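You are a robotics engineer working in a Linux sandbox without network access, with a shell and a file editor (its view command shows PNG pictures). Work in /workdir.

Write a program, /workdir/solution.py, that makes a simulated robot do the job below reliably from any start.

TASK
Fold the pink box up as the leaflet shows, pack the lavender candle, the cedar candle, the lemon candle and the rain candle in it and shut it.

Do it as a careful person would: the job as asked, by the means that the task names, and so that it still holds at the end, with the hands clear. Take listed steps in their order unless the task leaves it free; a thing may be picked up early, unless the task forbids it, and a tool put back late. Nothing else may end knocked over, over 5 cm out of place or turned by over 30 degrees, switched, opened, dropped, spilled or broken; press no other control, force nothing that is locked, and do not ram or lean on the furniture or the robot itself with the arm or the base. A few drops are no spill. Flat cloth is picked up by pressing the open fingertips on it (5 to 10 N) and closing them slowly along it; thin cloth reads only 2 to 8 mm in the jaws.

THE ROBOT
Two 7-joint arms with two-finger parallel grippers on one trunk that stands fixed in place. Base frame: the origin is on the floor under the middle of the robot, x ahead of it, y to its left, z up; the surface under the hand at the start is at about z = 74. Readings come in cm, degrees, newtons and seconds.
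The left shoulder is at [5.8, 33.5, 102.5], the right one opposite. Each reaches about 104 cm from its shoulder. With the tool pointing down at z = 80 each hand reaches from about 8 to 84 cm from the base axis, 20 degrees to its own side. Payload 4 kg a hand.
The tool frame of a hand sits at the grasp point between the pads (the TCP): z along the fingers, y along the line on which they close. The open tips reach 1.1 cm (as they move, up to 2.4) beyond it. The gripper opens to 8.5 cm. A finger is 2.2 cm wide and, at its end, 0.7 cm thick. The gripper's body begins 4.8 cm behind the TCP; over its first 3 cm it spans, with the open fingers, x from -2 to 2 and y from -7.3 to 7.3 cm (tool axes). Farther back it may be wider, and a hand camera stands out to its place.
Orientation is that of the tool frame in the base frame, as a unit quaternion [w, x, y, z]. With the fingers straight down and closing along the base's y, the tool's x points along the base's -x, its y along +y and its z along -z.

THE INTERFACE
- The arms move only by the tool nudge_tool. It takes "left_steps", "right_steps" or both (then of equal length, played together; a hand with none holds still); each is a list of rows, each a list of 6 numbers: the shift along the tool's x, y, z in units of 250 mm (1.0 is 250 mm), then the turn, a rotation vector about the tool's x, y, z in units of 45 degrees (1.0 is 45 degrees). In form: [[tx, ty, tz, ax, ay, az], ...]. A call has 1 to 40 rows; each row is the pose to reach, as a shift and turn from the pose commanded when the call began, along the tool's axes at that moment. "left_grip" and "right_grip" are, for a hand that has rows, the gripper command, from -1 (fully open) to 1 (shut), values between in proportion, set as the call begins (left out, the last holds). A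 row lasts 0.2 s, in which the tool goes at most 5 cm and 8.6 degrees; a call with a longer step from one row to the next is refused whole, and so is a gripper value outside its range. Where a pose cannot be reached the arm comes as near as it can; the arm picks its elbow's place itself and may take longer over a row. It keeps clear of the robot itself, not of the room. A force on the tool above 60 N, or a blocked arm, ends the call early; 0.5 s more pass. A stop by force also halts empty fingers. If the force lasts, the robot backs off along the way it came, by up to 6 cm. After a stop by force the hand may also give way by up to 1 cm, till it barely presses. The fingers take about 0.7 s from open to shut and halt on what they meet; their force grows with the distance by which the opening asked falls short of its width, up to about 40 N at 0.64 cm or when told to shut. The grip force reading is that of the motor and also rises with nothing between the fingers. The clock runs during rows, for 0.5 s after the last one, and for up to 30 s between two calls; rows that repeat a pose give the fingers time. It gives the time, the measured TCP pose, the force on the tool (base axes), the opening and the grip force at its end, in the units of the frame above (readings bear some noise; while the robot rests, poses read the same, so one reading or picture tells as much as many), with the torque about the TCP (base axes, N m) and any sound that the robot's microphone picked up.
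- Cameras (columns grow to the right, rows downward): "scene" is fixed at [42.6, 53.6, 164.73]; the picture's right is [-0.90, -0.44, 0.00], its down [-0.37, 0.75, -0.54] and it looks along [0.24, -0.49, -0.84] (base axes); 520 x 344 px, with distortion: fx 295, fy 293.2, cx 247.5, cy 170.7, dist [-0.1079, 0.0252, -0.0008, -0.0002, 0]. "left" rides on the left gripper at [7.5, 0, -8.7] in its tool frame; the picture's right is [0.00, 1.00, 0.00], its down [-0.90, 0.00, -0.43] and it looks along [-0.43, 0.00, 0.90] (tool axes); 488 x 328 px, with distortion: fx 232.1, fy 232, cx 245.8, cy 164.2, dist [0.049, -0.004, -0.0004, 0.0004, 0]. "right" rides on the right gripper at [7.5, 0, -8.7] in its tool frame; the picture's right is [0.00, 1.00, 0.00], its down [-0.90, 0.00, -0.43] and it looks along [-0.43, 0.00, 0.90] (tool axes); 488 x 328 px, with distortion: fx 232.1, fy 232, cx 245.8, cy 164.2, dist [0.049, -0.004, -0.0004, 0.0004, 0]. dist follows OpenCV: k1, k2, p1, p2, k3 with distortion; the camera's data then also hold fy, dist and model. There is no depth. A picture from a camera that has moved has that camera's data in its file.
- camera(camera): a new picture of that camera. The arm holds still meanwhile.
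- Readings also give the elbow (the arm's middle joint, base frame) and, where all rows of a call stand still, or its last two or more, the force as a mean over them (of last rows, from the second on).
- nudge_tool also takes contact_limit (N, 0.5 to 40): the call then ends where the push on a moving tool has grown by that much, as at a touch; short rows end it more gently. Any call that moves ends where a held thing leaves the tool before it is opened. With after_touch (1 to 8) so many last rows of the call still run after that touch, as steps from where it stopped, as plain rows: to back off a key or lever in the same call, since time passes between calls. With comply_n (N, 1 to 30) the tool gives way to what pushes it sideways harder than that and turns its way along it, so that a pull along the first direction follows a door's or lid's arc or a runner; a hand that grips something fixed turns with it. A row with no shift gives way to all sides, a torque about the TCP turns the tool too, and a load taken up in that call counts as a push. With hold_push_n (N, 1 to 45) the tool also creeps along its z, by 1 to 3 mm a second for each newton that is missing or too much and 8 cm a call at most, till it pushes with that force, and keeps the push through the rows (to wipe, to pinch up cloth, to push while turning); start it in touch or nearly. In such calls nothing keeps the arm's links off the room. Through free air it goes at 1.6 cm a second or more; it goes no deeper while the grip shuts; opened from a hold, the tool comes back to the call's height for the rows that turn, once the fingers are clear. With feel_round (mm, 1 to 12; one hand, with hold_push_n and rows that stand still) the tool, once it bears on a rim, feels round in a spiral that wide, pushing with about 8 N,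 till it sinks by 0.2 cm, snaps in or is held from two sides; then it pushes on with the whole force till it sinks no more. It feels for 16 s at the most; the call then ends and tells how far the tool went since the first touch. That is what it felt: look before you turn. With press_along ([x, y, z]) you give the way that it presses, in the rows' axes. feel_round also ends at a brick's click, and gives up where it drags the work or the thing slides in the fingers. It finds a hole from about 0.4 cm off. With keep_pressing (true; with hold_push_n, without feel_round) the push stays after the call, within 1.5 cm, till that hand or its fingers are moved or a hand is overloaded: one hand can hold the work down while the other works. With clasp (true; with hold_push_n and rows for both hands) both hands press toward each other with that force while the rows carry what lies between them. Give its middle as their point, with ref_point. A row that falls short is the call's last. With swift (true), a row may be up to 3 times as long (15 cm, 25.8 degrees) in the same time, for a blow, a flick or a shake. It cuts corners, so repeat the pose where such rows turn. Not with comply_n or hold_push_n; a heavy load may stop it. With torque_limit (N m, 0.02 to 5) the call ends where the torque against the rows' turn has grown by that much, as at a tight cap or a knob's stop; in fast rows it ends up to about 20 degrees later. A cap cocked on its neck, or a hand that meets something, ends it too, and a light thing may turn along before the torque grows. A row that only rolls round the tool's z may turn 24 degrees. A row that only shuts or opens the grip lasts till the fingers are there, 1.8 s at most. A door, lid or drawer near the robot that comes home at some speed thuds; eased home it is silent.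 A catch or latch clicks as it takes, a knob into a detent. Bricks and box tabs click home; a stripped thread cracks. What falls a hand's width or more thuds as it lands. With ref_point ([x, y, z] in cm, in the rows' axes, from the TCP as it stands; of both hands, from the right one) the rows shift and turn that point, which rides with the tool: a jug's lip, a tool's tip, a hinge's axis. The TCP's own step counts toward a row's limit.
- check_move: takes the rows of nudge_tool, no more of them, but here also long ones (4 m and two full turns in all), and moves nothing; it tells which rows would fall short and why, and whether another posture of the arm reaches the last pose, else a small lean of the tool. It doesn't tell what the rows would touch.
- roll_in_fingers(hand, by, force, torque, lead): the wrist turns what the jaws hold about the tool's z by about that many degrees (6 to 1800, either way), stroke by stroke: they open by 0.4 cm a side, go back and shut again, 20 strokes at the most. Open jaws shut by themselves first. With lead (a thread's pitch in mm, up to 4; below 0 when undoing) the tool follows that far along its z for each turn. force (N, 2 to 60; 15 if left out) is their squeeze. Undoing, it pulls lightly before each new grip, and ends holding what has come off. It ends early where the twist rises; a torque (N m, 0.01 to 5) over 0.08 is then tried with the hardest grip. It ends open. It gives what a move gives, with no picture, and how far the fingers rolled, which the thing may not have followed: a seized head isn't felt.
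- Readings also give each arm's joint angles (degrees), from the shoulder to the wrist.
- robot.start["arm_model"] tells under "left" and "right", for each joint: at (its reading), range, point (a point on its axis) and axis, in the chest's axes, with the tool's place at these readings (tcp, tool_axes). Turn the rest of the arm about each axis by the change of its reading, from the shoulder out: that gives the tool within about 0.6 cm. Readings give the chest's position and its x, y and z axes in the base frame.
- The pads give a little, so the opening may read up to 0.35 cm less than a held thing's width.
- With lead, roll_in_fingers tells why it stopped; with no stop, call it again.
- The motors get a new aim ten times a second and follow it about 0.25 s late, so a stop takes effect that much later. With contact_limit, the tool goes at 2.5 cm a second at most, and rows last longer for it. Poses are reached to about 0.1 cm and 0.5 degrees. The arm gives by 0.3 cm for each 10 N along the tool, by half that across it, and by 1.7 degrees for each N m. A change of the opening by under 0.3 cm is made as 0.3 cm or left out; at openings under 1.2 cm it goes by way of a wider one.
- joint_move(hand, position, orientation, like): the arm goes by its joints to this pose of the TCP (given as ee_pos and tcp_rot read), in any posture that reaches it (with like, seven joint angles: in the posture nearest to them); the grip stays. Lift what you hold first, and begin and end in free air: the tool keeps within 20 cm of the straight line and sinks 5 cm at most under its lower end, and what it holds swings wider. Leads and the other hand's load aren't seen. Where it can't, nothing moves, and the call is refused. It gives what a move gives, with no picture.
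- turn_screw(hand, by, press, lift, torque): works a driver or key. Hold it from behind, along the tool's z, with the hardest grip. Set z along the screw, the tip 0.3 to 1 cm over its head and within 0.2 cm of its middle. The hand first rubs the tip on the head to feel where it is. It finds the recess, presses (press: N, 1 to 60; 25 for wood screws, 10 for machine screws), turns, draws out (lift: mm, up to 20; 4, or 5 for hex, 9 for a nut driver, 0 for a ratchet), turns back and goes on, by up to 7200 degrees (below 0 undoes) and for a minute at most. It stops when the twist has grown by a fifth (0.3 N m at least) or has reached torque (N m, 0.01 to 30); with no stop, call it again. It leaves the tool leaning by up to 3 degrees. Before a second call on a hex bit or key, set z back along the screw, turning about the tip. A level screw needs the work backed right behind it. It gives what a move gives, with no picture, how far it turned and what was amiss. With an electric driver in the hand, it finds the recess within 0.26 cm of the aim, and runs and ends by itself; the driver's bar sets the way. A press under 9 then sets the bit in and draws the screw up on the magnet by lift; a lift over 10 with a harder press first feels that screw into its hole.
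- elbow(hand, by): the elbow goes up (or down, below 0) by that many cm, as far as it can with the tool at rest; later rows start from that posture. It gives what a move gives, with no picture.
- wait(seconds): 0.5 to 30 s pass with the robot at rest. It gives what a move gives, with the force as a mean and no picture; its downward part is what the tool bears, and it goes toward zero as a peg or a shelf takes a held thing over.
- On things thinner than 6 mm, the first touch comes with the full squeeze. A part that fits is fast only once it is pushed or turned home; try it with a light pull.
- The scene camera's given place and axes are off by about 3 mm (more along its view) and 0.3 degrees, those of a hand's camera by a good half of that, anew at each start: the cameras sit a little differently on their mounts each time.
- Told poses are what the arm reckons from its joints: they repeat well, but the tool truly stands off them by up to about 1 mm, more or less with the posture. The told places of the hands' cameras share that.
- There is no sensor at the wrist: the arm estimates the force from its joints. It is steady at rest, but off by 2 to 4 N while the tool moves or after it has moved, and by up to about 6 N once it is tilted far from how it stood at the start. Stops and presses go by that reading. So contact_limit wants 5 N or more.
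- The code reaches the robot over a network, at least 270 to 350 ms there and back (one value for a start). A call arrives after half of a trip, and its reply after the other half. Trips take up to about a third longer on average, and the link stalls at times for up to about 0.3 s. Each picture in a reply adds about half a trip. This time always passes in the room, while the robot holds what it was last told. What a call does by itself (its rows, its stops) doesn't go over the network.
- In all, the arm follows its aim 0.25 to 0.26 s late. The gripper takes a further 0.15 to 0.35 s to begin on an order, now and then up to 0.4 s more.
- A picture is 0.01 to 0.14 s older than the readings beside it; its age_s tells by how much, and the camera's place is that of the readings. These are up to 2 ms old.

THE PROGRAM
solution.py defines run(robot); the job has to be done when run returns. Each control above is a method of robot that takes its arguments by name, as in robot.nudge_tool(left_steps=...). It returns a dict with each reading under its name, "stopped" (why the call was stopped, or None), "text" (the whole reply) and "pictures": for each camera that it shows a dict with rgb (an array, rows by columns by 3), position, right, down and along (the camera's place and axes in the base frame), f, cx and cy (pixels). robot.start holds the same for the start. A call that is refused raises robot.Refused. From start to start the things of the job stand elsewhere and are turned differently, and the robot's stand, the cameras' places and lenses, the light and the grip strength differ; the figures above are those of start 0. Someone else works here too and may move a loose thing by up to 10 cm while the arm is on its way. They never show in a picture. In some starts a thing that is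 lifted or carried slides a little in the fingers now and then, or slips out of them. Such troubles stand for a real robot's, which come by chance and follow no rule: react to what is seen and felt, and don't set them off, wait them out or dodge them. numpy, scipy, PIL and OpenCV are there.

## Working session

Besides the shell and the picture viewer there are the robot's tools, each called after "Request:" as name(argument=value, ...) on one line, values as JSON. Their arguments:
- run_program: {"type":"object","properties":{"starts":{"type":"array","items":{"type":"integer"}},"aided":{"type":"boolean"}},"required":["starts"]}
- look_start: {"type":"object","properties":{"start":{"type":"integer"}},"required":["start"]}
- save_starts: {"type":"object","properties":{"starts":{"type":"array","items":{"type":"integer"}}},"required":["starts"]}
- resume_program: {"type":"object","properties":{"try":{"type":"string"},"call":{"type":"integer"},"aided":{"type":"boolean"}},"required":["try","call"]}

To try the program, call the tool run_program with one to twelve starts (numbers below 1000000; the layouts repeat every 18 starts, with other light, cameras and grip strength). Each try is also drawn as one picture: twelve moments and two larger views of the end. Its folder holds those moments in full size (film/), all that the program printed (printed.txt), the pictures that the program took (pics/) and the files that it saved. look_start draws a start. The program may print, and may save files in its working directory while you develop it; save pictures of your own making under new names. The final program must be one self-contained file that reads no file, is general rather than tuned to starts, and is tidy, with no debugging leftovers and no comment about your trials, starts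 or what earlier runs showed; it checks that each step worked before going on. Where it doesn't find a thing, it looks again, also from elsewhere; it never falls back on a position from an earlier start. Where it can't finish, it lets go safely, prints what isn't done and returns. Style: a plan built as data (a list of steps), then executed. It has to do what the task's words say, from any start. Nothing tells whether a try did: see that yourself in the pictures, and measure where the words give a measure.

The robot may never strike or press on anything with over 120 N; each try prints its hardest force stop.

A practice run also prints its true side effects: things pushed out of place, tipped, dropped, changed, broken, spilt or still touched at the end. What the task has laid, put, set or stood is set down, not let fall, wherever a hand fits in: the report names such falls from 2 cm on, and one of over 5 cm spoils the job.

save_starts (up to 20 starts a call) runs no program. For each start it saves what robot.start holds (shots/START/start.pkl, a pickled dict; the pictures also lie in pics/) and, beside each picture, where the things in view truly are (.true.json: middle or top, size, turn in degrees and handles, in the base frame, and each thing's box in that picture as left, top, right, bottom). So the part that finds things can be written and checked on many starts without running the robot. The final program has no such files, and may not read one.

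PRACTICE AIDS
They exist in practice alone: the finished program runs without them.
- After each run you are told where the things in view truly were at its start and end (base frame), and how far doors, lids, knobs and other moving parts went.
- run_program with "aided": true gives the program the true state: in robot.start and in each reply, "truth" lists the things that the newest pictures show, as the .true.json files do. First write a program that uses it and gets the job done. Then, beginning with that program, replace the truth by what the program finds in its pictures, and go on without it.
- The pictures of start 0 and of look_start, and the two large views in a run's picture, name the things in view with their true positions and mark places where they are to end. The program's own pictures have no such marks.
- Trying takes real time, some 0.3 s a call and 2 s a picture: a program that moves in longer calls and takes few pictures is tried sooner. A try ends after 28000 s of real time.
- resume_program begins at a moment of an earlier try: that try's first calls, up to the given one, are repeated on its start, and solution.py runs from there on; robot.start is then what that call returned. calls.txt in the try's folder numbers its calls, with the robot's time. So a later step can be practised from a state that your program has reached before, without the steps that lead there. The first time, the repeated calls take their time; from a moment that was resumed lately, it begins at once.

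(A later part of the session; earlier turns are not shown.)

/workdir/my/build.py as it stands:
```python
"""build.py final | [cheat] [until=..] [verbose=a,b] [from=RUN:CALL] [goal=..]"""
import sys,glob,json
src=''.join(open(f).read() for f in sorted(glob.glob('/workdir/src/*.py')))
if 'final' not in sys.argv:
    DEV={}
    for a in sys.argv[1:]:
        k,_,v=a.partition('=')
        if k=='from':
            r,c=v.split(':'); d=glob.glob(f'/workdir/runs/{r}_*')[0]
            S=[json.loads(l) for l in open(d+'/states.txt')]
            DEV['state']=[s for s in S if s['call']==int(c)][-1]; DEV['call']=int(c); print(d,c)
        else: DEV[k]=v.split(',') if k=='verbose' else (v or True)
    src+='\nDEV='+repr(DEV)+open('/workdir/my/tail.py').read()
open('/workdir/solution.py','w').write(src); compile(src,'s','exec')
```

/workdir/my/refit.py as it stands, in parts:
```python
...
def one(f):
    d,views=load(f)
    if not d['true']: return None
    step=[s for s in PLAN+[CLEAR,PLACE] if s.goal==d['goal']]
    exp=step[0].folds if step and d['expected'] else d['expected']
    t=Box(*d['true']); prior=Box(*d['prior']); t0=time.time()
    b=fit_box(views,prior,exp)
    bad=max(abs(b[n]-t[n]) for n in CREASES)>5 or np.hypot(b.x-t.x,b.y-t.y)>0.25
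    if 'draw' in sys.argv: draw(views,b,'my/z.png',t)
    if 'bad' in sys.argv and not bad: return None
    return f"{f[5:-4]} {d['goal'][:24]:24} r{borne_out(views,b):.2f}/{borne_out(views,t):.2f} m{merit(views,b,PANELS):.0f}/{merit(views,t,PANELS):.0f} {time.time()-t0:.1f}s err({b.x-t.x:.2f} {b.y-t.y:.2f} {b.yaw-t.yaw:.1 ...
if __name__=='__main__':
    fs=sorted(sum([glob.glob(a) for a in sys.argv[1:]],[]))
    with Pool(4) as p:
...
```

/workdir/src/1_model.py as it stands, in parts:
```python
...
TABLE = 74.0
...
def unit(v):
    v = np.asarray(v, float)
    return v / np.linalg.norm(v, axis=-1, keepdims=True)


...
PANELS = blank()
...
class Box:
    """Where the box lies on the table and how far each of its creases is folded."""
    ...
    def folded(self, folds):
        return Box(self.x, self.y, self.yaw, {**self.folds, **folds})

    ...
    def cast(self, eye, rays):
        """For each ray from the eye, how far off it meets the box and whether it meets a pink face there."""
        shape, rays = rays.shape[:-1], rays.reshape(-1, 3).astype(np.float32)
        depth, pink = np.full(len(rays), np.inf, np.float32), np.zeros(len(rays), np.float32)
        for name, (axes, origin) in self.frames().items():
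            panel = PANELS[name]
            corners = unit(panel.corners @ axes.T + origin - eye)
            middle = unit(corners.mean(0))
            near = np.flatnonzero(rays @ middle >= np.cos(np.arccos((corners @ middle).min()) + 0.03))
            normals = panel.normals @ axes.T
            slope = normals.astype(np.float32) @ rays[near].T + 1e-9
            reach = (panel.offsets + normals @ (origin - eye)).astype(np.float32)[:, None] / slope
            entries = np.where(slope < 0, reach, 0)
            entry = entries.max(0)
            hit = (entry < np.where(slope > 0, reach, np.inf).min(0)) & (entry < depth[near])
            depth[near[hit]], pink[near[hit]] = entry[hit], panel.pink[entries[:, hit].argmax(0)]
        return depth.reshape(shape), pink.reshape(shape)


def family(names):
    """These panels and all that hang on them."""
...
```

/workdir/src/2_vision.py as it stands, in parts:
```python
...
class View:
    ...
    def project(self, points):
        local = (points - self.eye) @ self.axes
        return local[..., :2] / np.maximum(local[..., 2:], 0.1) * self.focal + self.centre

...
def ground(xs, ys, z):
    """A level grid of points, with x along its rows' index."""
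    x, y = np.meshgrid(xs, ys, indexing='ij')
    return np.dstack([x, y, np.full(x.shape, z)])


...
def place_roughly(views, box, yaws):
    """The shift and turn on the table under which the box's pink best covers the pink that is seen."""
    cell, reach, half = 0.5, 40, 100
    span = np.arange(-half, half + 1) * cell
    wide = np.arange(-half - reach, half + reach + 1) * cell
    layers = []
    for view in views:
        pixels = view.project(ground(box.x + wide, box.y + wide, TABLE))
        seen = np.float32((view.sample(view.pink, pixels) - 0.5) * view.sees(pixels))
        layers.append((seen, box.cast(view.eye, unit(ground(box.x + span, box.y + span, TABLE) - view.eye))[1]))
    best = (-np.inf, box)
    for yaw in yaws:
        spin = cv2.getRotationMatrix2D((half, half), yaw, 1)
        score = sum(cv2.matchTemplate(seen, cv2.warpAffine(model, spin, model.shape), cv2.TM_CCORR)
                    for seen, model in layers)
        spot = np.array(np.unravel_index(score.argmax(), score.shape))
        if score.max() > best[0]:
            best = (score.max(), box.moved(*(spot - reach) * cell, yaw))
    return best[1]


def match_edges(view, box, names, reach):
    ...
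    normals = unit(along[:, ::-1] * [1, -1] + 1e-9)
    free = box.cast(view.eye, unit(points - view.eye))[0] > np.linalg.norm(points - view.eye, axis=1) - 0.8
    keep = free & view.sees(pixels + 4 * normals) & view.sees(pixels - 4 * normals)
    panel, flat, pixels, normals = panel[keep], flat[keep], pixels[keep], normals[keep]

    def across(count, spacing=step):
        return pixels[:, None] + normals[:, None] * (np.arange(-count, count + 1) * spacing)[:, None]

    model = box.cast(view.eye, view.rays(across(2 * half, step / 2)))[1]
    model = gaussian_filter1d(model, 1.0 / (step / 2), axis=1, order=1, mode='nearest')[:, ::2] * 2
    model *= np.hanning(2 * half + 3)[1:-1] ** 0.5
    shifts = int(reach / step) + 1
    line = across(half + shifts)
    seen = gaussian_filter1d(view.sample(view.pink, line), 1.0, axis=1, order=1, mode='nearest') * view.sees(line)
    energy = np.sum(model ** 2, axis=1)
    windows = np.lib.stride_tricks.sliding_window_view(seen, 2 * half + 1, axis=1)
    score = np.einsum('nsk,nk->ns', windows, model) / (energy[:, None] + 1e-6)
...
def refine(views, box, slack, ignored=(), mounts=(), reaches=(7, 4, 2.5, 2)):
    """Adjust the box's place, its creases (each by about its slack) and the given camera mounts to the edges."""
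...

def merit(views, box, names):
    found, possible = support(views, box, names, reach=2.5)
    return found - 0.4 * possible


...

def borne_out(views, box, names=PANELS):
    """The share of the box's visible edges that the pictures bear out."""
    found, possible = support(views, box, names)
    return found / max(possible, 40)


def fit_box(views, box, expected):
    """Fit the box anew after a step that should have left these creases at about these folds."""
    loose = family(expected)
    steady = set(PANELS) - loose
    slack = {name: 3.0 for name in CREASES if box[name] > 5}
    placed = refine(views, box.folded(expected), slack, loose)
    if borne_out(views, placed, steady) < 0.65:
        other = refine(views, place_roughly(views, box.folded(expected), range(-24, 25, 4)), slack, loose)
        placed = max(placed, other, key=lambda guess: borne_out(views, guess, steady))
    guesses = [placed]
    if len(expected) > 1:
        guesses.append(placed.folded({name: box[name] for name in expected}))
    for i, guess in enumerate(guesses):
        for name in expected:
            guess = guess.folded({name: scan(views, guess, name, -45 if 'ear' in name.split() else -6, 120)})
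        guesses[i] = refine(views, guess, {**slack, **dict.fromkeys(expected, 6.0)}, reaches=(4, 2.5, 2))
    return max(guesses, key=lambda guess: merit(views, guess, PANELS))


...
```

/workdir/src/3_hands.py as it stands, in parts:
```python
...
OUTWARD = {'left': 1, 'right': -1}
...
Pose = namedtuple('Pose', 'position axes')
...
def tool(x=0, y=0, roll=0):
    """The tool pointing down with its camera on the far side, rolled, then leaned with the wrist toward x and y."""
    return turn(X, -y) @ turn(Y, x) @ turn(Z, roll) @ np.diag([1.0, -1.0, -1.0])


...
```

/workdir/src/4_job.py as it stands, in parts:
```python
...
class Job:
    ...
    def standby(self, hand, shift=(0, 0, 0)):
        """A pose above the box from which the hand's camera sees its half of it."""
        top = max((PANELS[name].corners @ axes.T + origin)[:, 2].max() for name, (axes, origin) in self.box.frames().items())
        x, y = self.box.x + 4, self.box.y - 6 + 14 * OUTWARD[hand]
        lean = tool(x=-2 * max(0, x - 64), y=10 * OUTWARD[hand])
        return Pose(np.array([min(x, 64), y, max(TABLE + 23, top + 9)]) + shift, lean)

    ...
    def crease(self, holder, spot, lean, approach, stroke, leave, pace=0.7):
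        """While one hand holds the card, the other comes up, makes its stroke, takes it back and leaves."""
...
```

View /workdir/my/z.png

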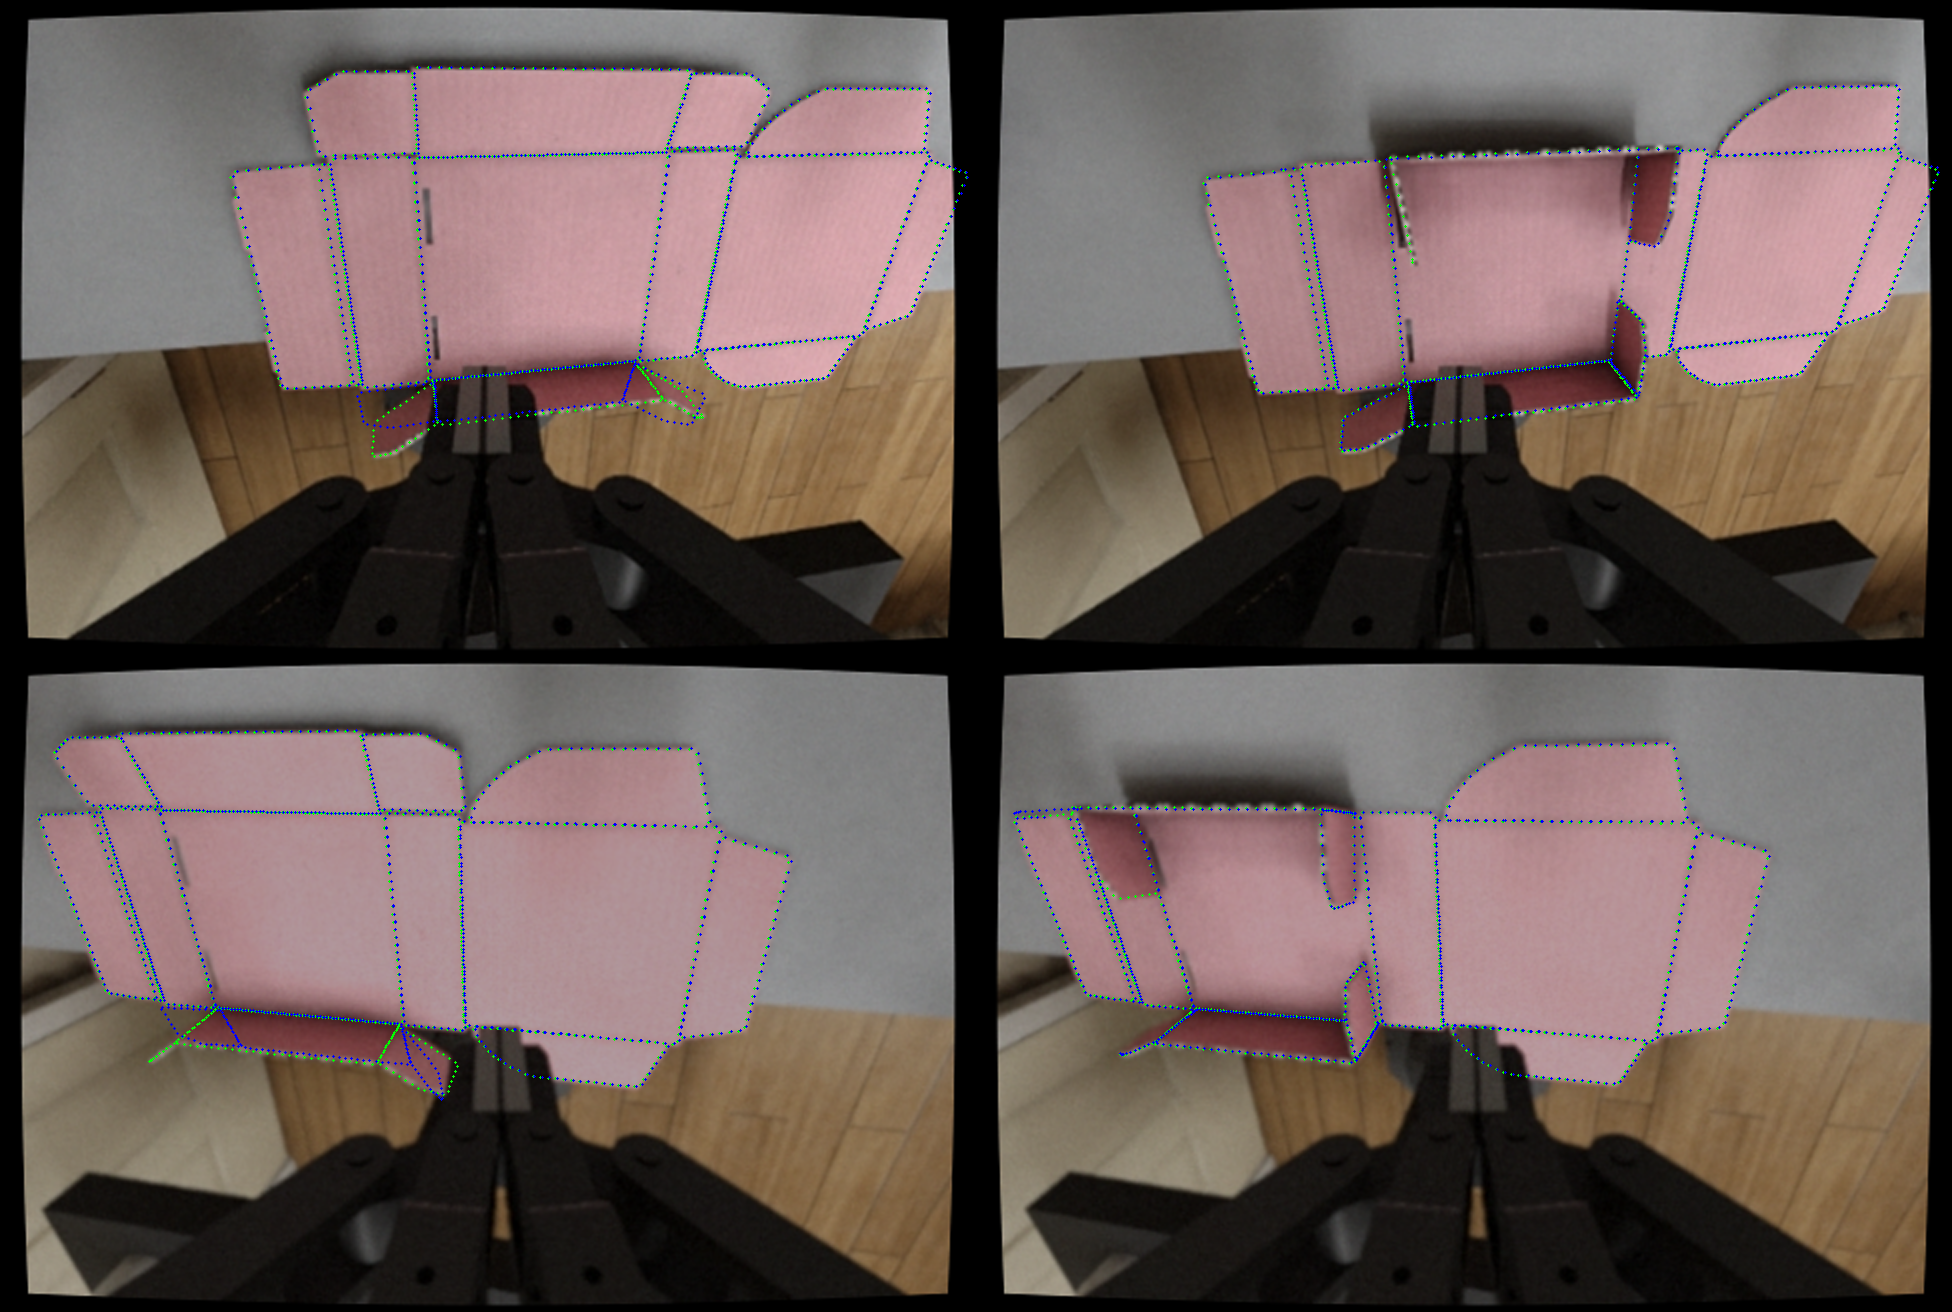

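```bash
cd /workdir; python3 - <<'EOF'
p='/workdir/src/1_model.py'; s=open(p).read()
s=s.replace('''        """For each ray from the eye, how far off it meets the box and whether it meets a pink face there."""
        shape, rays = rays.shape[:-1], rays.reshape(-1, 3).astype(np.float32)
        depth, pink = np.full(len(rays), np.inf, np.float32), np.zeros(len(rays), np.float32)
        for name, (axes, origin) in self.frames().items():''','''        """For each ray from the eye, how far off it meets the box and on which panel's pink (0 for none, or a cut edge)."""
        shape, rays = rays.shape[:-1], rays.reshape(-1, 3).astype(np.float32)
        depth, pink = np.full(len(rays), np.inf, np.float32), np.zeros(len(rays), int)
        for number, (name, (axes, origin)) in enumerate(self.frames().items(), 1):''')
s=s.replace("entry[hit], panel.pink[entries[:, hit].argmax(0)]","entry[hit], number * panel.pink[entries[:, hit].argmax(0)]")
open(p,'w').write(s)
p='/workdir/src/2_vision.py'; s=open(p).read()
s=s.replace("layers.append((seen, box.cast(view.eye, unit(ground(box.x + span, box.y + span, TABLE) - view.eye))[1]))",
"layers.append((seen, np.float32(box.cast(view.eye, unit(ground(box.x + span, box.y + span, TABLE) - view.eye))[1] > 0)))")
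s=s.replace("model = box.cast(view.eye, view.rays(across(2 * half, step / 2)))[1]","model = np.float32(box.cast(view.eye, view.rays(across(2 * half, step / 2)))[1] > 0)")
a=s.index("def merit("); b=s.index("def borne_out(")
s=s[:a]+'''def region(view, boxes, names):
    """A grid of those pixels that these panels cover in any of the boxes."""
    mask = np.zeros(view.pink.shape, np.uint8)
    for frames in map(Box.frames, boxes):
        for name in names:
            corners = view.project(PANELS[name].corners @ frames[name][0].T + frames[name][1])
            cv2.fillConvexPoly(mask, np.int32(np.clip(corners, -2000, 2000)), 1)
    mask = (cv2.dilate(mask, np.ones((5, 5))) > 0) & (view.hidden == 0)
    rows, columns = np.nonzero(mask)
    sparse = (rows + 2 * columns) % 5 == 0
    return rows[sparse], columns[sparse]


def mismatches(views, boxes, names):
    """For each box, how badly it explains where these panels show pink, and that each is evenly shaded."""
    costs = np.zeros(len(boxes))
    for view in views:
        rows, columns = region(view, boxes, names)
        rays, pink, tone = view.rays(np.column_stack([columns, rows])), view.pink[rows, columns], view.saturation[rows, columns]
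        for i, box in enumerate(boxes):
            panel = box.cast(view.eye, rays)[1]
            weight = pink * (panel > 0)
            usual = np.bincount(panel, weight * tone, 1) / (np.bincount(panel, weight, 1) + 1e-6)
            costs[i] += np.sum((pink - (panel > 0)) ** 2) + weight @ np.minimum(((tone - usual[panel]) / 0.2) ** 2, 1)
    return costs


def scan(views, box, crease):
    """The box with one crease set to the fold that explains the pictures best."""
    boxes = [box.folded({crease: angle}) for angle in np.arange(-45.0 if 'ear' in crease.split() else -6.0, 121, 3)]
    return boxes[mismatches(views, boxes, family([crease])).argmin()]


'''+s[b:]
s=s.replace('''            guess = guess.folded({name: scan(views, guess, name, -45 if 'ear' in name.split() else -6, 120)})
''','''            guess = scan(views, guess, name)
''')
s=s.replace("    return max(guesses, key=lambda guess: merit(views, guess, PANELS))","    return guesses[mismatches(views, guesses, loose).argmin()]")
open(p,'w').write(s)
p='/workdir/my/refit.py'; s=open(p).read()
s=s.replace("m{merit(views,b,PANELS):.0f}/{merit(views,t,PANELS):.0f}","m{mismatches(views,[b,t],PANELS).round()}").replace("Pool(4)","Pool(2)").replace("sorted(sum([glob.glob(a) for a in sys.argv[1:]],[]))","sorted(set(sum([glob.glob(a) for a in sys.argv[1:]],[])))")
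open(p,'w').write(s)
EOF
export OMP_NUM_THREADS=1 OPENBLAS_NUM_THREADS=1; python3 my/refit.py 'runs/033*/look_0[0-9][5-9]*.pkl' 'runs/033*/look_0[12]*.pkl' | grep -v drag
```

```text
033_start12/look_0055 fold up the near side    r0.92/0.91 m[747. 762.] 1.4s err(0.04 0.02 0.0) NS=75/74 NFE=-6/-6 NBE=-6/-6
033_start12/look_0073 fold up the near side    r0.85/0.92 m[846. 656.] 1.3s err(0.02 0.03 -0.0) NS=-14/84 NFE=-25/-35 NBE=1/-35
033_start12/look_0083 fold up the far side     r0.95/0.95 m[547. 571.] 1.4s err(0.06 0.01 -0.1) FS=74/74 FFE=-4/-4 FBE=-4/-4
033_start12/look_0100 fold up the far side     r0.96/0.96 m[606. 635.] 1.4s err(0.05 -0.03 -0.0) FS=83/84 FFE=-32/-32 FBE=-31/-32
033_start12/look_0119 turn in the back ears    r0.95/0.95 m[588. 609.] 1.1s err(0.04 0.00 0.0) NBE=-9/-9 FBE=-7/-8
033_start12/look_0138 turn in the back ears    r0.94/0.93 m[663. 708.] 1.1s err(0.07 0.01 -0.0) NBE=92/92 FBE=92/92
033_start12/look_0157 turn in the front ears   r0.94/0.94 m[638. 661.] 1.1s err(0.04 -0.01 0.0) NFE=-26/-26 FFE=4/4
033_start12/look_0176 turn in the front ears   r0.94/0.93 m[731. 760.] 1.1s err(0.05 -0.06 0.1) NFE=-26/-26 FFE=92/92
033_start12/look_0189 turn in the front ears   r0.94/0.94 m[734. 782.] 1.1s err(0.06 -0.00 -0.2) NFE=5/4 FFE=92/92
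033_start14/look_0068 kink the far side        r0.83/0.84 m[739. 780.] 0.5s err(-0.08 -0.02 -0.0) FS=21/21
033_start14/look_0079 fold up the near side    r0.90/0.90 m[819. 842.] 1.4s err(-0.06 0.05 -0.0) NS=77/76 NFE=-8/-8 NBE=-9/-8
033_start14/look_0097 fold up the near side    r0.91/0.91 m[807. 836.] 1.4s err(-0.07 0.03 -0.0) NS=86/85 NFE=-34/-35 NBE=-34/-35
033_start14/look_0107 fold up the far side     r0.93/0.92 m[715. 739.] 1.5s err(-0.08 0.03 -0.1) FS=74/74 FFE=-4/-5 FBE=-4/-4
033_start14/look_0124 fold up the far side     r0.95/0.94 m[749. 775.] 1.4s err(-0.06 0.01 -0.1) FS=83/85 FFE=-34/-33 FBE=-33/-33
033_start14/look_0143 turn in the back ears    r0.94/0.94 m[752. 759.] 1.1s err(-0.07 0.03 0.1) NBE=-9/-9 FBE=-8/-8
033_start14/look_0162 turn in the back ears    r0.93/0.93 m[805. 846.] 1.1s err(-0.07 0.04 -0.0) NBE=92/92 FBE=91/91
033_start14/look_0181 turn in the front ears   r0.91/0.92 m[790. 843.] 1.1s err(-0.06 0.04 -0.1) NFE=-27/-26 FFE=-4/-4
033_start14/look_0200 turn in the front ears   r0.91/0.92 m[855. 902.] 1.1s err(-0.07 0.04 -0.0) NFE=-25/-26 FFE=92/91
033_start14/look_0213 turn in the front ears   r0.91/0.92 m[852. 879.] 1.2s err(-0.06 0.01 0.0) NFE=-25/-26 FFE=92/91
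033_start3/look_0050 kink the far side        r0.72/0.73 m[2170. 2167.] 0.4s err(0.00 -0.09 0.1) FS=20/20
033_start3/look_0067 fold up the near side    r0.84/0.84 m[1010. 1016.] 1.4s err(-0.01 -0.11 -0.0) NS=76/75 NFE=-6/-6 NBE=-8/-6
033_start3/look_0084 fold up the near side    r0.80/0.86 m[1427. 1248.] 1.4s err(0.02 -0.12 0.0) NS=-15/85 NFE=-22/-35 NBE=2/-35
033_start3/look_0094 fold up the far side     r0.93/0.92 m[777. 790.] 1.4s err(0.01 -0.06 0.1) FS=74/74 FFE=-2/-3 FBE=-2/-3
033_start3/look_0111 fold up the far side     r0.94/0.93 m[609. 617.] 1.4s err(0.00 -0.06 -0.0) FS=83/84 FFE=-30/-29 FBE=-29/-29
033_start3/look_0130 turn in the back ears    r0.93/0.93 m[587. 587.] 1.1s err(-0.02 -0.08 0.1) NBE=-27/-26 FBE=-6/-7
033_start3/look_0149 turn in the back ears    r0.88/0.88 m[1580. 1582.] 1.1s err(-0.00 -0.12 0.0) NBE=-11/-9 FBE=93/92
033_start3/look_0162 turn in the back ears    r0.90/0.90 m[751. 756.] 1.1s err(-0.00 -0.09 0.1) NBE=93/92 FBE=93/92
033_start3/look_0181 turn in the front ears   r0.89/0.88 m[ 983. 1008.] 1.1s err(-0.00 -0.10 0.3) NFE=-25/-26 FFE=4/4
033_start3/look_0201 turn in the front ears   r0.90/0.90 m[857. 885.] 1.1s err(-0.00 -0.10 0.2) NFE=-25/-26 FFE=98/98
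033_start3/look_0214 turn in the front ears   r0.89/0.90 m[905. 916.] 1.1s err(0.01 -0.10 0.1) NFE=-25/-25 FFE=98/98
39 looks
```

```bash
cd /workdir; python3 - <<'EOF'
p='/workdir/src/2_vision.py'; s=open(p).read()
a=s.index("    guesses = [placed]\n"); b=s.index("    return guesses[mismatches")
s=s[:a]+'''    names = list(expected)
    starts = [(placed, names), (placed, names[::-1]), (placed.folded({name: box[name] for name in names}), names)]
    guesses = []
    for guess, order in starts[:3 if len(names) > 1 else 1]:
        for name in order:
            guess = scan(views, guess, name)
        guesses.append(refine(views, guess, {**slack, **dict.fromkeys(expected, 6.0)}, reaches=(4, 2.5, 2)))
'''+s[b:]
open(p,'w').write(s)
p='/workdir/src/4_job.py'; s=open(p).read()
s=s.replace('''        """A pose above the box from which the hand's camera sees its half of it."""''','''        """A pose above the box from which the hand's camera sees its half of it; the two stand apart in x and in y."""''')
s=s.replace('''        x, y = self.box.x + 4, self.box.y - 6 + 14 * OUTWARD[hand]
        lean = tool(x=-2 * max(0, x - 64), y=10 * OUTWARD[hand])
        return Pose(np.array([min(x, 64), y, max(TABLE + 23, top + 9)]) + shift, lean)''','''        ahead, lean = (4, 0) if hand == 'left' else (-3, -12)
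        x, y = self.box.x + ahead, self.box.y - 6 + 14 * OUTWARD[hand]
        axes = tool(x=lean - 2 * max(0, x - 64), y=10 * OUTWARD[hand])
        return Pose(np.array([min(x, 64), y, max(TABLE + 23, top + 9)]) + shift, axes)''')
open(p,'w').write(s)
EOF
export OMP_NUM_THREADS=1 OPENBLAS_NUM_THREADS=1; python3 my/refit.py 'runs/033*/look_0[0-9][5-9]*.pkl' 'runs/033*/look_0[12]*.pkl' bad; python3 my/build.py cheat "until=press the tabs" "verbose=inner wall,front wall,tabs"
```

```text
39 looks
```

Request:
run_program(starts=[3,14], aided=true)

```text
start 3: the program ran to its end; ended at 636 s after 296 calls; force stops 0; side effects: none; picture: runs/034_start3/film.png
truly, at the start (base frame, cm): pink box middle [66.5, 3.5, 74.1], turned 168.0 degrees; lavender candle middle [69.1, 36.0, 75.7], turned 100.0 degrees; pink box inside top [66.5, 3.3, 74.3], turned 168.0 degrees; cedar candle middle [85.8, 29.5, 75.7], turned -109.0 degrees; lemon candle middle [74.7, -33.9, 75.7], turned -125.0 degrees; rain candle middle [82.9, -31.3, 75.7], turned -11.0 degrees; pink box right front ear middle [58.4, 16.7, 74.1], turned to -0.0 degrees (shut 90.0, open 0.0); pink box right side middle [56.0, 5.7, 74.1], turned to -0.0 degrees (shut 90.0, open 0.0); pink box wall top middle [69.5, 17.3, 74.1], turned to -0.0 degrees (shut 90.0, open 0.0); pink box inner wall middle [70.1, 20.0, 74.1], turned to -0.0 degrees (shut 90.0, open 0.0); pink box front wall middle [68.9, 14.4, 74.1], turned to -0.0 degrees (shut 90.0, open 0.0); pink box right back ear middle [53.7, -5.2, 74.1], turned to 0.0 degrees (shut 90.0, open 0.0); pink box left front ear middle [79.3, 12.2, 74.1], turned to -0.0 degrees (shut 90.0, open 0.0)
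truly, at the end (base frame, cm): pink box middle [46.0, -0.9, 5.9], turned 13.0 degrees; lavender candle middle [69.1, 36.0, 75.7], turned 100.0 degrees; pink box inside top [46.0, -1.1, 5.8], turned 13.0 degrees; cedar candle middle [85.8, 29.5, 75.7], turned -109.0 degrees; lemon candle middle [74.4, -42.5, 75.7], turned -125.0 degrees; rain candle middle [82.9, -31.3, 75.7], turned -11.0 degrees
truly, parts that move: pink box right front ear turns from 90 (shut) to 0 (open) degrees: -0 at the start, -50.7 to 167.1 on the way, 89.5 at the end; pink box right side turns from 90 (shut) to 0 (open) degrees: -0 at the start, -0 to 154.1 on the way, 88.3 at the end; pink box wall top turns from 90 (shut) to 0 (open) degrees: -0 at the start, -0 to 97.5 on the way, 74.6 at the end; pink box inner wall turns from 90 (shut) to 0 (open) degrees: -0 at the start, -0 to 101.6 on the way, 96.3 at the end; pink box front wall turns from 90 (shut) to 0 (open) degrees: -0 at the start, -0 to 90.6 on the way, 89.1 at the end; pink box right back ear turns from 90 (shut) to 0 (open) degrees: 0 at the start, -50.6 to 167.3 on the way, 62.9 at the end; pink box left front ear turns from 90 (shut) to 0 (open) degrees: -0 at the start, -31.1 to 166.6 on the way, 89.5 at the end; pink box lid flap turns from 90 (shut) to 0 (open) degrees: 0 at the start, 0 to 0 on the way, 0 at the end
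5 27.0]F[-1.3 0.8 -0.7]w0.0 E14 (46.0 -0.9 -167.0) 
    268 nudge L[3.1 -8.8 29.0]F[-1.9 -2.0 -1.7]w0.0 R[16.1 16.7 29.1]F[0.2 -1.8 -1.1]w0.0 E22 (46.0 -0.9 -167.0) 
  #270 t584 look x4 r0.00 cpu6.6 E22 F4/2 (46.0 -0.9 -167.0) in -4.7/-14.6 err(0.00 0.00 0.0) WT=75/75 IW=96/96 
== 270 press the tabs home
    271 nudge L[0.9 3.5 17.9]F[-2.3 0.7 -1.8]w2.5 R[16.1 16.7 29.1]F[0.0 -1.6 -2.6]w0.0 E13 (46.0 -0.9 -167.0) 
    272 nudge L[0.0 8.4 9.5]F[-0.4 0.5 -0.7]w2.5 R[16.1 16.7 29.1]F[0.4 -1.4 -4.8]w0.0 E10 (46.0 -0.9 -167.0) 
    273 nudge L[0.0 8.4 4.2]F[-0.3 -0.9 0.2]w2.5 R[16.1 16.7 29.1]F[0.5 -1.4 -4.8]w0.0 E8 (46.0 -0.9 -167.0) 
    274 nudge L[0.0 8.4 4.2]F[-0.4 -0.9 0.0]w0.8 R[16.1 16.7 29.1]F[0.4 -1.3 -4.7]w0.0 E8 (46.0 -0.9 -167.0) 
    275 nudge L[0.0 8.4 4.2]F[-0.4 -0.8 0.0]w0.5 R[16.1 16.7 29.1]F[0.4 -1.4 -4.7]w0.0 E8 (46.0 -0.9 -167.0) 
    276 nudge L[0.0 8.4 4.2]F[-0.4 -0.9 0.0]w2.5 R[16.1 16.7 29.1]F[0.4 -1.3 -4.7]w0.0 E8 (46.0 -0.9 -167.0) 
    277 nudge L[0.0 8.3 10.2]F[0.1 -0.7 -1.0]w2.5 R[16.1 16.7 29.1]F[0.4 -1.3 -4.7]w0.0 E10 (46.0 -0.9 -167.0) 
    278 nudge L[0.1 8.4 10.2]F[-0.1 -0.5 -1.0]w0.0 R[16.1 16.7 29.1]F[0.4 -1.2 -4.7]w0.0 E10 (46.0 -0.9 -167.0) 
    279 nudge L[0.0 8.2 8.4]F[-1.0 0.7 -0.2]w0.0 R[16.1 16.7 29.1]F[0.5 -1.3 -4.8]w0.0 E10 (46.0 -0.9 -167.0) 
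    280 nudge L[0.1 8.3 6.7]F[-2.2 -0.5 0.7]w0.0 R[16.1 16.7 29.1]F[0.4 -1.1 -4.7]w0.0 E9 (46.0 -0.9 -167.0) 
    281 nudge L[0.0 8.2 13.6]F[-0.5 1.8 -2.1]w0.0 R[16.1 16.7 29.1]F[0.5 -1.1 -4.7]w0.0 E11 (46.0 -0.9 -167.0) 
    282 nudge L[-3.8 -2.0 20.0]F[-0.2 -2.2 -1.8]w0.0 R[7.4 18.8 23.0]F[-2.0 -0.5 0.4]w0.0 E15 (46.0 -0.9 -167.0) 
    283 nudge L[-5.7 -6.8 22.9]F[-0.2 -1.1 -0.9]w0.0 R[7.4 18.8 23.0]F[-1.8 -0.4 0.3]w0.0 E16 (46.0 -0.9 -167.0) 
    286 nudge L[-1.9 -12.8 25.9]F[0.9 -0.6 -0.5]w0.0 R[11.1 12.7 26.1]F[-1.3 -0.7 -1.4]w0.0 E21 (46.0 -0.9 -167.0) 
    289 nudge L[-4.3 -1.1 27.0]F[0.4 -0.2 -1.6]w0.0 R[8.7 24.6 27.0]F[-0.6 2.1 -2.3]w0.0 E14 (46.0 -0.9 -167.0) 
    292 nudge L[3.0 -8.8 29.0]F[-0.5 -0.6 -1.3]w0.0 R[16.1 16.7 29.1]F[-0.5 0.7 -1.5]w0.0 E21 (46.0 -0.9 -167.0) 
  #294 t630 look x4 r0.00 cpu6.9 E21 F3/5 (46.0 -0.9 -167.0) in -4.7/-14.6 err(0.00 0.00 0.0) WT=75/75 IW=96/96 
    295 nudge L[3.0 -8.8 29.0]F[-0.7 -0.3 -2.0]w0.0 R[17.1 17.2 32.9]F[0.6 0.1 -2.2]w0.0 E21 (46.0 -0.9 -167.0) 
    296 nudge L[2.9 -9.5 32.9]F[-0.1 -1.8 -2.1]w0.0 R[17.1 17.2 32.9]F[0.9 0.0 -2.2]w0.0 E23 (46.0 -0.9 -167.0) 
Stopped at: press the tabs home. Not done: press the tabs home

start 14: the program ran to its end; ended at 563 s after 250 calls; force stops 0; side effects: none; picture: runs/034_start14/film.png
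truly, at the start (base frame, cm): pink box middle [64.8, 16.6, 74.1], turned -162.0 degrees; lavender candle middle [56.6, 38.8, 75.7], turned -17.0 degrees; pink box inside top [64.8, 16.4, 74.3], turned -162.0 degrees; cedar candle middle [64.7, 46.8, 75.7], turned 174.0 degrees; lemon candle middle [58.9, -41.4, 75.7], turned 17.0 degrees; rain candle middle [76.8, -33.7, 75.7], turned -144.0 degrees; pink box right front ear middle [51.1, 24.0, 74.1], turned to -0.0 degrees (shut 90.0, open 0.0); pink box inner wall middle [59.6, 32.7, 74.1], turned to -0.0 degrees (shut 90.0, open 0.0); pink box wall top middle [60.4, 30.0, 74.1], turned to -0.0 degrees (shut 90.0, open 0.0); pink box front wall middle [61.3, 27.3, 74.1], turned to -0.0 degrees (shut 90.0, open 0.0); pink box right side middle [54.6, 13.3, 74.1], turned to -0.0 degrees (shut 90.0, open 0.0); pink box right lid wing middle [62.5, -7.6, 74.1], turned to 0.0 degrees (shut 90.0, open 0.0); pink box right back ear middle [58.1, 2.7, 74.1], turned to 0.0 degrees (shut 90.0, open 0.0); pink box left front ear middle [71.5, 30.6, 74.1], turned to -0.0 degrees (shut 90.0, open 0.0); pink box left side middle [75.0, 19.9, 74.1], turned to -0.0 degrees (shut 90.0, open 0.0); pink box lid middle [71.6, -4.3, 74.1], turned to 0.0 degrees (shut 90.0, open 0.0)
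truly, at the end (base frame, cm): pink box middle [52.5, 5.5, 74.1], turned -180.0 degrees; lavender candle middle [54.5, 48.5, 75.7], turned -17.0 degrees; pink box inside top [52.5, 5.3, 74.3], turned -180.0 degrees; cedar candle middle [64.7, 46.8, 75.7], turned 174.0 degrees; lemon candle middle [58.9, -41.4, 75.7], turned 17.0 degrees; rain candle middle [74.1, -41.0, 75.7], turned -144.0 degrees; pink box wall top middle [52.5, 13.8, 79.3], turned to 87.1 degrees (shut 90.0, open 0.0); pink box left front ear middle [57.7, 13.8, 76.7], turned to 89.6 degrees (shut 90.0, open 0.0); pink box inner wall middle [52.5, 13.5, 76.8], turned to 92.1 degrees (shut 90.0, open 0.0); pink box front wall middle [52.5, 14.2, 76.7], turned to 89.4 degrees (shut 90.0, open 0.0); pink box left side middle [60.7, 5.5, 76.7], turned to 89.1 degrees (shut 90.0, open 0.0); pink box right front ear middle [47.2, 13.8, 76.7], turned to 89.6 degrees (shut 90.0, open 0.0); pink box lid middle [52.5, -16.4, 74.2], turned to -0.8 degrees (shut 90.0, open 0.0); pink box right back ear middle [47.2, -3.0, 76.7], turned to 87.6 degrees (shut 90.0, open 0.0); pink box right lid wing middle [42.8, -16.8, 74.2], turned to 0.0 degrees (shut 90.0, open 0.0); pink box back wall middle [52.5, -5.7, 74.2], turned to 0.6 degrees (shut 90.0, open 0.0)
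truly, parts that move: pink box right front ear turns from 90 (shut) to 0 (open) degrees: -0 at the start, -55.4 to 167.3 on the way, 89.6 at the end; pink box inner wall turns from 90 (shut) to 0 (open) degrees: -0 at the start, -0 to 109 on the way, 92.1 at the end; pink box wall top turns from 90 (shut) to 0 (open) degrees: -0 at the start, -0 to 96.9 on the way, 87.1 at the end; pink box front wall turns from 90 (shut) to 0 (open) degrees: -0 at the start, -0.1 to 90.5 on the way, 89.4 at the end; pink box right side turns from 90 (shut) to 0 (open) degrees: -0 at the start, -0 to 155.4 on the way, 89.1 at the end; pink box right lid wing turns from 90 (shut) to 0 (open) degrees: 0 at the start, 0 to 0 on the way, 0 at the end; pink box right back ear turns from 90 (shut) to 0 (open) degrees: 0 at the start, -55.4 to 166.9 on the way, 87.6 at the end; pink box left front ear turns from 90 (shut) to 0 (open) degrees: -0 at the start, -38.9 to 166.9 on the way, 89.6 at the end
=90 FS=88 NBE=88 NFE=90 NS=88 WT=70
    234 nudge L[0.0 8.3 12.4]F[-2.8 -0.1 -0.8]w2.5 R[-0.1 -5.5 9.5]F[-1.4 1.1 -1.2]w0.0 E42 (52.5 5.5 0.0) FW=90 IW=109 FBE=89 FFE=90 FS=88 NBE=88 NFE=90 NS=88 WT=70
    235 nudge L[3.9 7.7 23.0]F[-2.2 -0.1 0.1]w0.0 R[-3.1 -20.3 23.1]F[-0.2 1.5 0.2]w0.0 E44 (52.5 5.5 0.0) FW=90 IW=109 FFE=90 FS=88 NBE=88 NFE=90 WT=70
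  #237 t539 look x1 r0.91 cpu2.1 E54 F18/16 (52.4 5.6 0.0) in 4.0/4.0 err(-0.04 0.03 0.0) FW=90/90 WT=75/70 IW=102/109 NS=90/88 NFE=84/90 FS=89/88 
== 237 press the tabs home
    238 nudge L[-0.0 8.2 9.3]F[-1.3 0.0 -0.3]w2.5 R[-3.1 -20.2 23.0]F[0.4 1.2 -0.2]w0.0 E42 (52.5 5.5 0.0) FW=90 IW=109 FBE=89 FFE=90 FS=88 NBE=88 NFE=90 NS=88 WT=70
    239 nudge L[-0.0 8.3 4.2]F[0.0 0.9 -0.6]w2.5 R[-3.1 -20.2 23.0]F[0.2 1.2 -0.1]w0.0 E42 (52.5 5.5 0.0) FW=90 IW=109 FBE=89 FFE=90 FS=88 NBE=88 NFE=90 NS=88 WT=70
    240 nudge L[0.0 8.3 4.2]F[0.0 0.8 -0.5]w1.1 R[-3.1 -20.2 23.0]F[0.1 1.1 0.1]w0.0 E42 (52.5 5.5 0.0) FW=90 IW=109 FBE=89 FFE=90 FS=88 NBE=88 NFE=90 NS=88 WT=70
    241 nudge L[0.0 8.4 4.2]F[-0.1 1.0 -0.6]w0.9 R[-3.1 -20.2 23.0]F[0.2 1.2 -0.1]w0.0 E42 (52.5 5.5 0.0) FW=90 IW=108 FBE=89 FFE=90 FS=88 NBE=88 NFE=90 NS=88 WT=72
    242 nudge L[0.0 8.3 4.2]F[-0.3 0.9 -1.0]w2.5 R[-3.1 -20.2 23.0]F[0.0 1.1 0.0]w0.0 E42 (52.5 5.5 0.0) FW=90 IW=106 FBE=89 FFE=90 FS=88 NBE=88 NFE=90 NS=88 WT=73
    243 nudge L[0.0 8.3 10.2]F[-1.3 -0.1 0.0]w2.5 R[-3.1 -20.2 23.0]F[0.4 1.1 0.2]w0.0 E42 (52.5 5.5 0.0) FW=90 IW=106 FBE=89 FFE=90 FS=88 NBE=88 NFE=90 NS=88 WT=73
    244 nudge L[0.0 8.3 10.2]F[-1.5 -0.2 -0.1]w0.0 R[-3.1 -20.2 23.0]F[0.3 1.1 0.2]w0.0 E42 (52.5 5.5 0.0) FW=90 IW=106 FBE=89 FFE=90 FS=88 NBE=88 NFE=90 NS=88 WT=73
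    245 nudge L[0.1 8.2 8.4]F[-2.0 0.6 0.0]w0.0 R[-3.1 -20.2 23.0]F[0.4 1.1 0.3]w0.0 E42 (52.5 5.5 0.0) FW=90 IW=106 FBE=89 FFE=90 FS=88 NBE=88 NFE=90 NS=88 WT=73
   >> 246 nudge_tool ['heard: click, click']
    246 nudge L[0.0 8.1 7.8]F[-5.4 1.2 21.0]w0.0 R[-3.1 -20.2 23.1]F[0.4 1.1 0.2]w0.0 E42 (52.5 5.5 0.0) FW=90 IW=94 FBE=89 FFE=91 FS=89 NBE=88 NFE=91 NS=89 WT=85
    247 nudge L[0.0 8.3 13.6]F[-1.1 -1.0 -0.2]w0.0 R[-3.1 -20.2 23.0]F[-0.1 1.5 -0.3]w0.0 E42 (52.5 5.5 0.0) FW=89 IW=92 FBE=89 FFE=90 FS=89 NBE=88 NFE=90 NS=89 WT=87
    248 nudge L[4.1 8.1 23.0]F[-1.3 1.0 0.5]w0.0 R[-2.9 -20.0 23.0]F[-0.6 0.4 -0.6]w0.0 E45 (52.5 5.5 0.0) FW=89 IW=92 FFE=90 FS=89 NBE=88 NFE=90 WT=87
  #250 t562 look x1 r0.91 cpu1.5 E45 F22/2 (52.5 5.5 0.0) in 4.1/4.0 err(-0.03 0.04 0.0) WT=90/87 IW=87/92 
until reached 250
```

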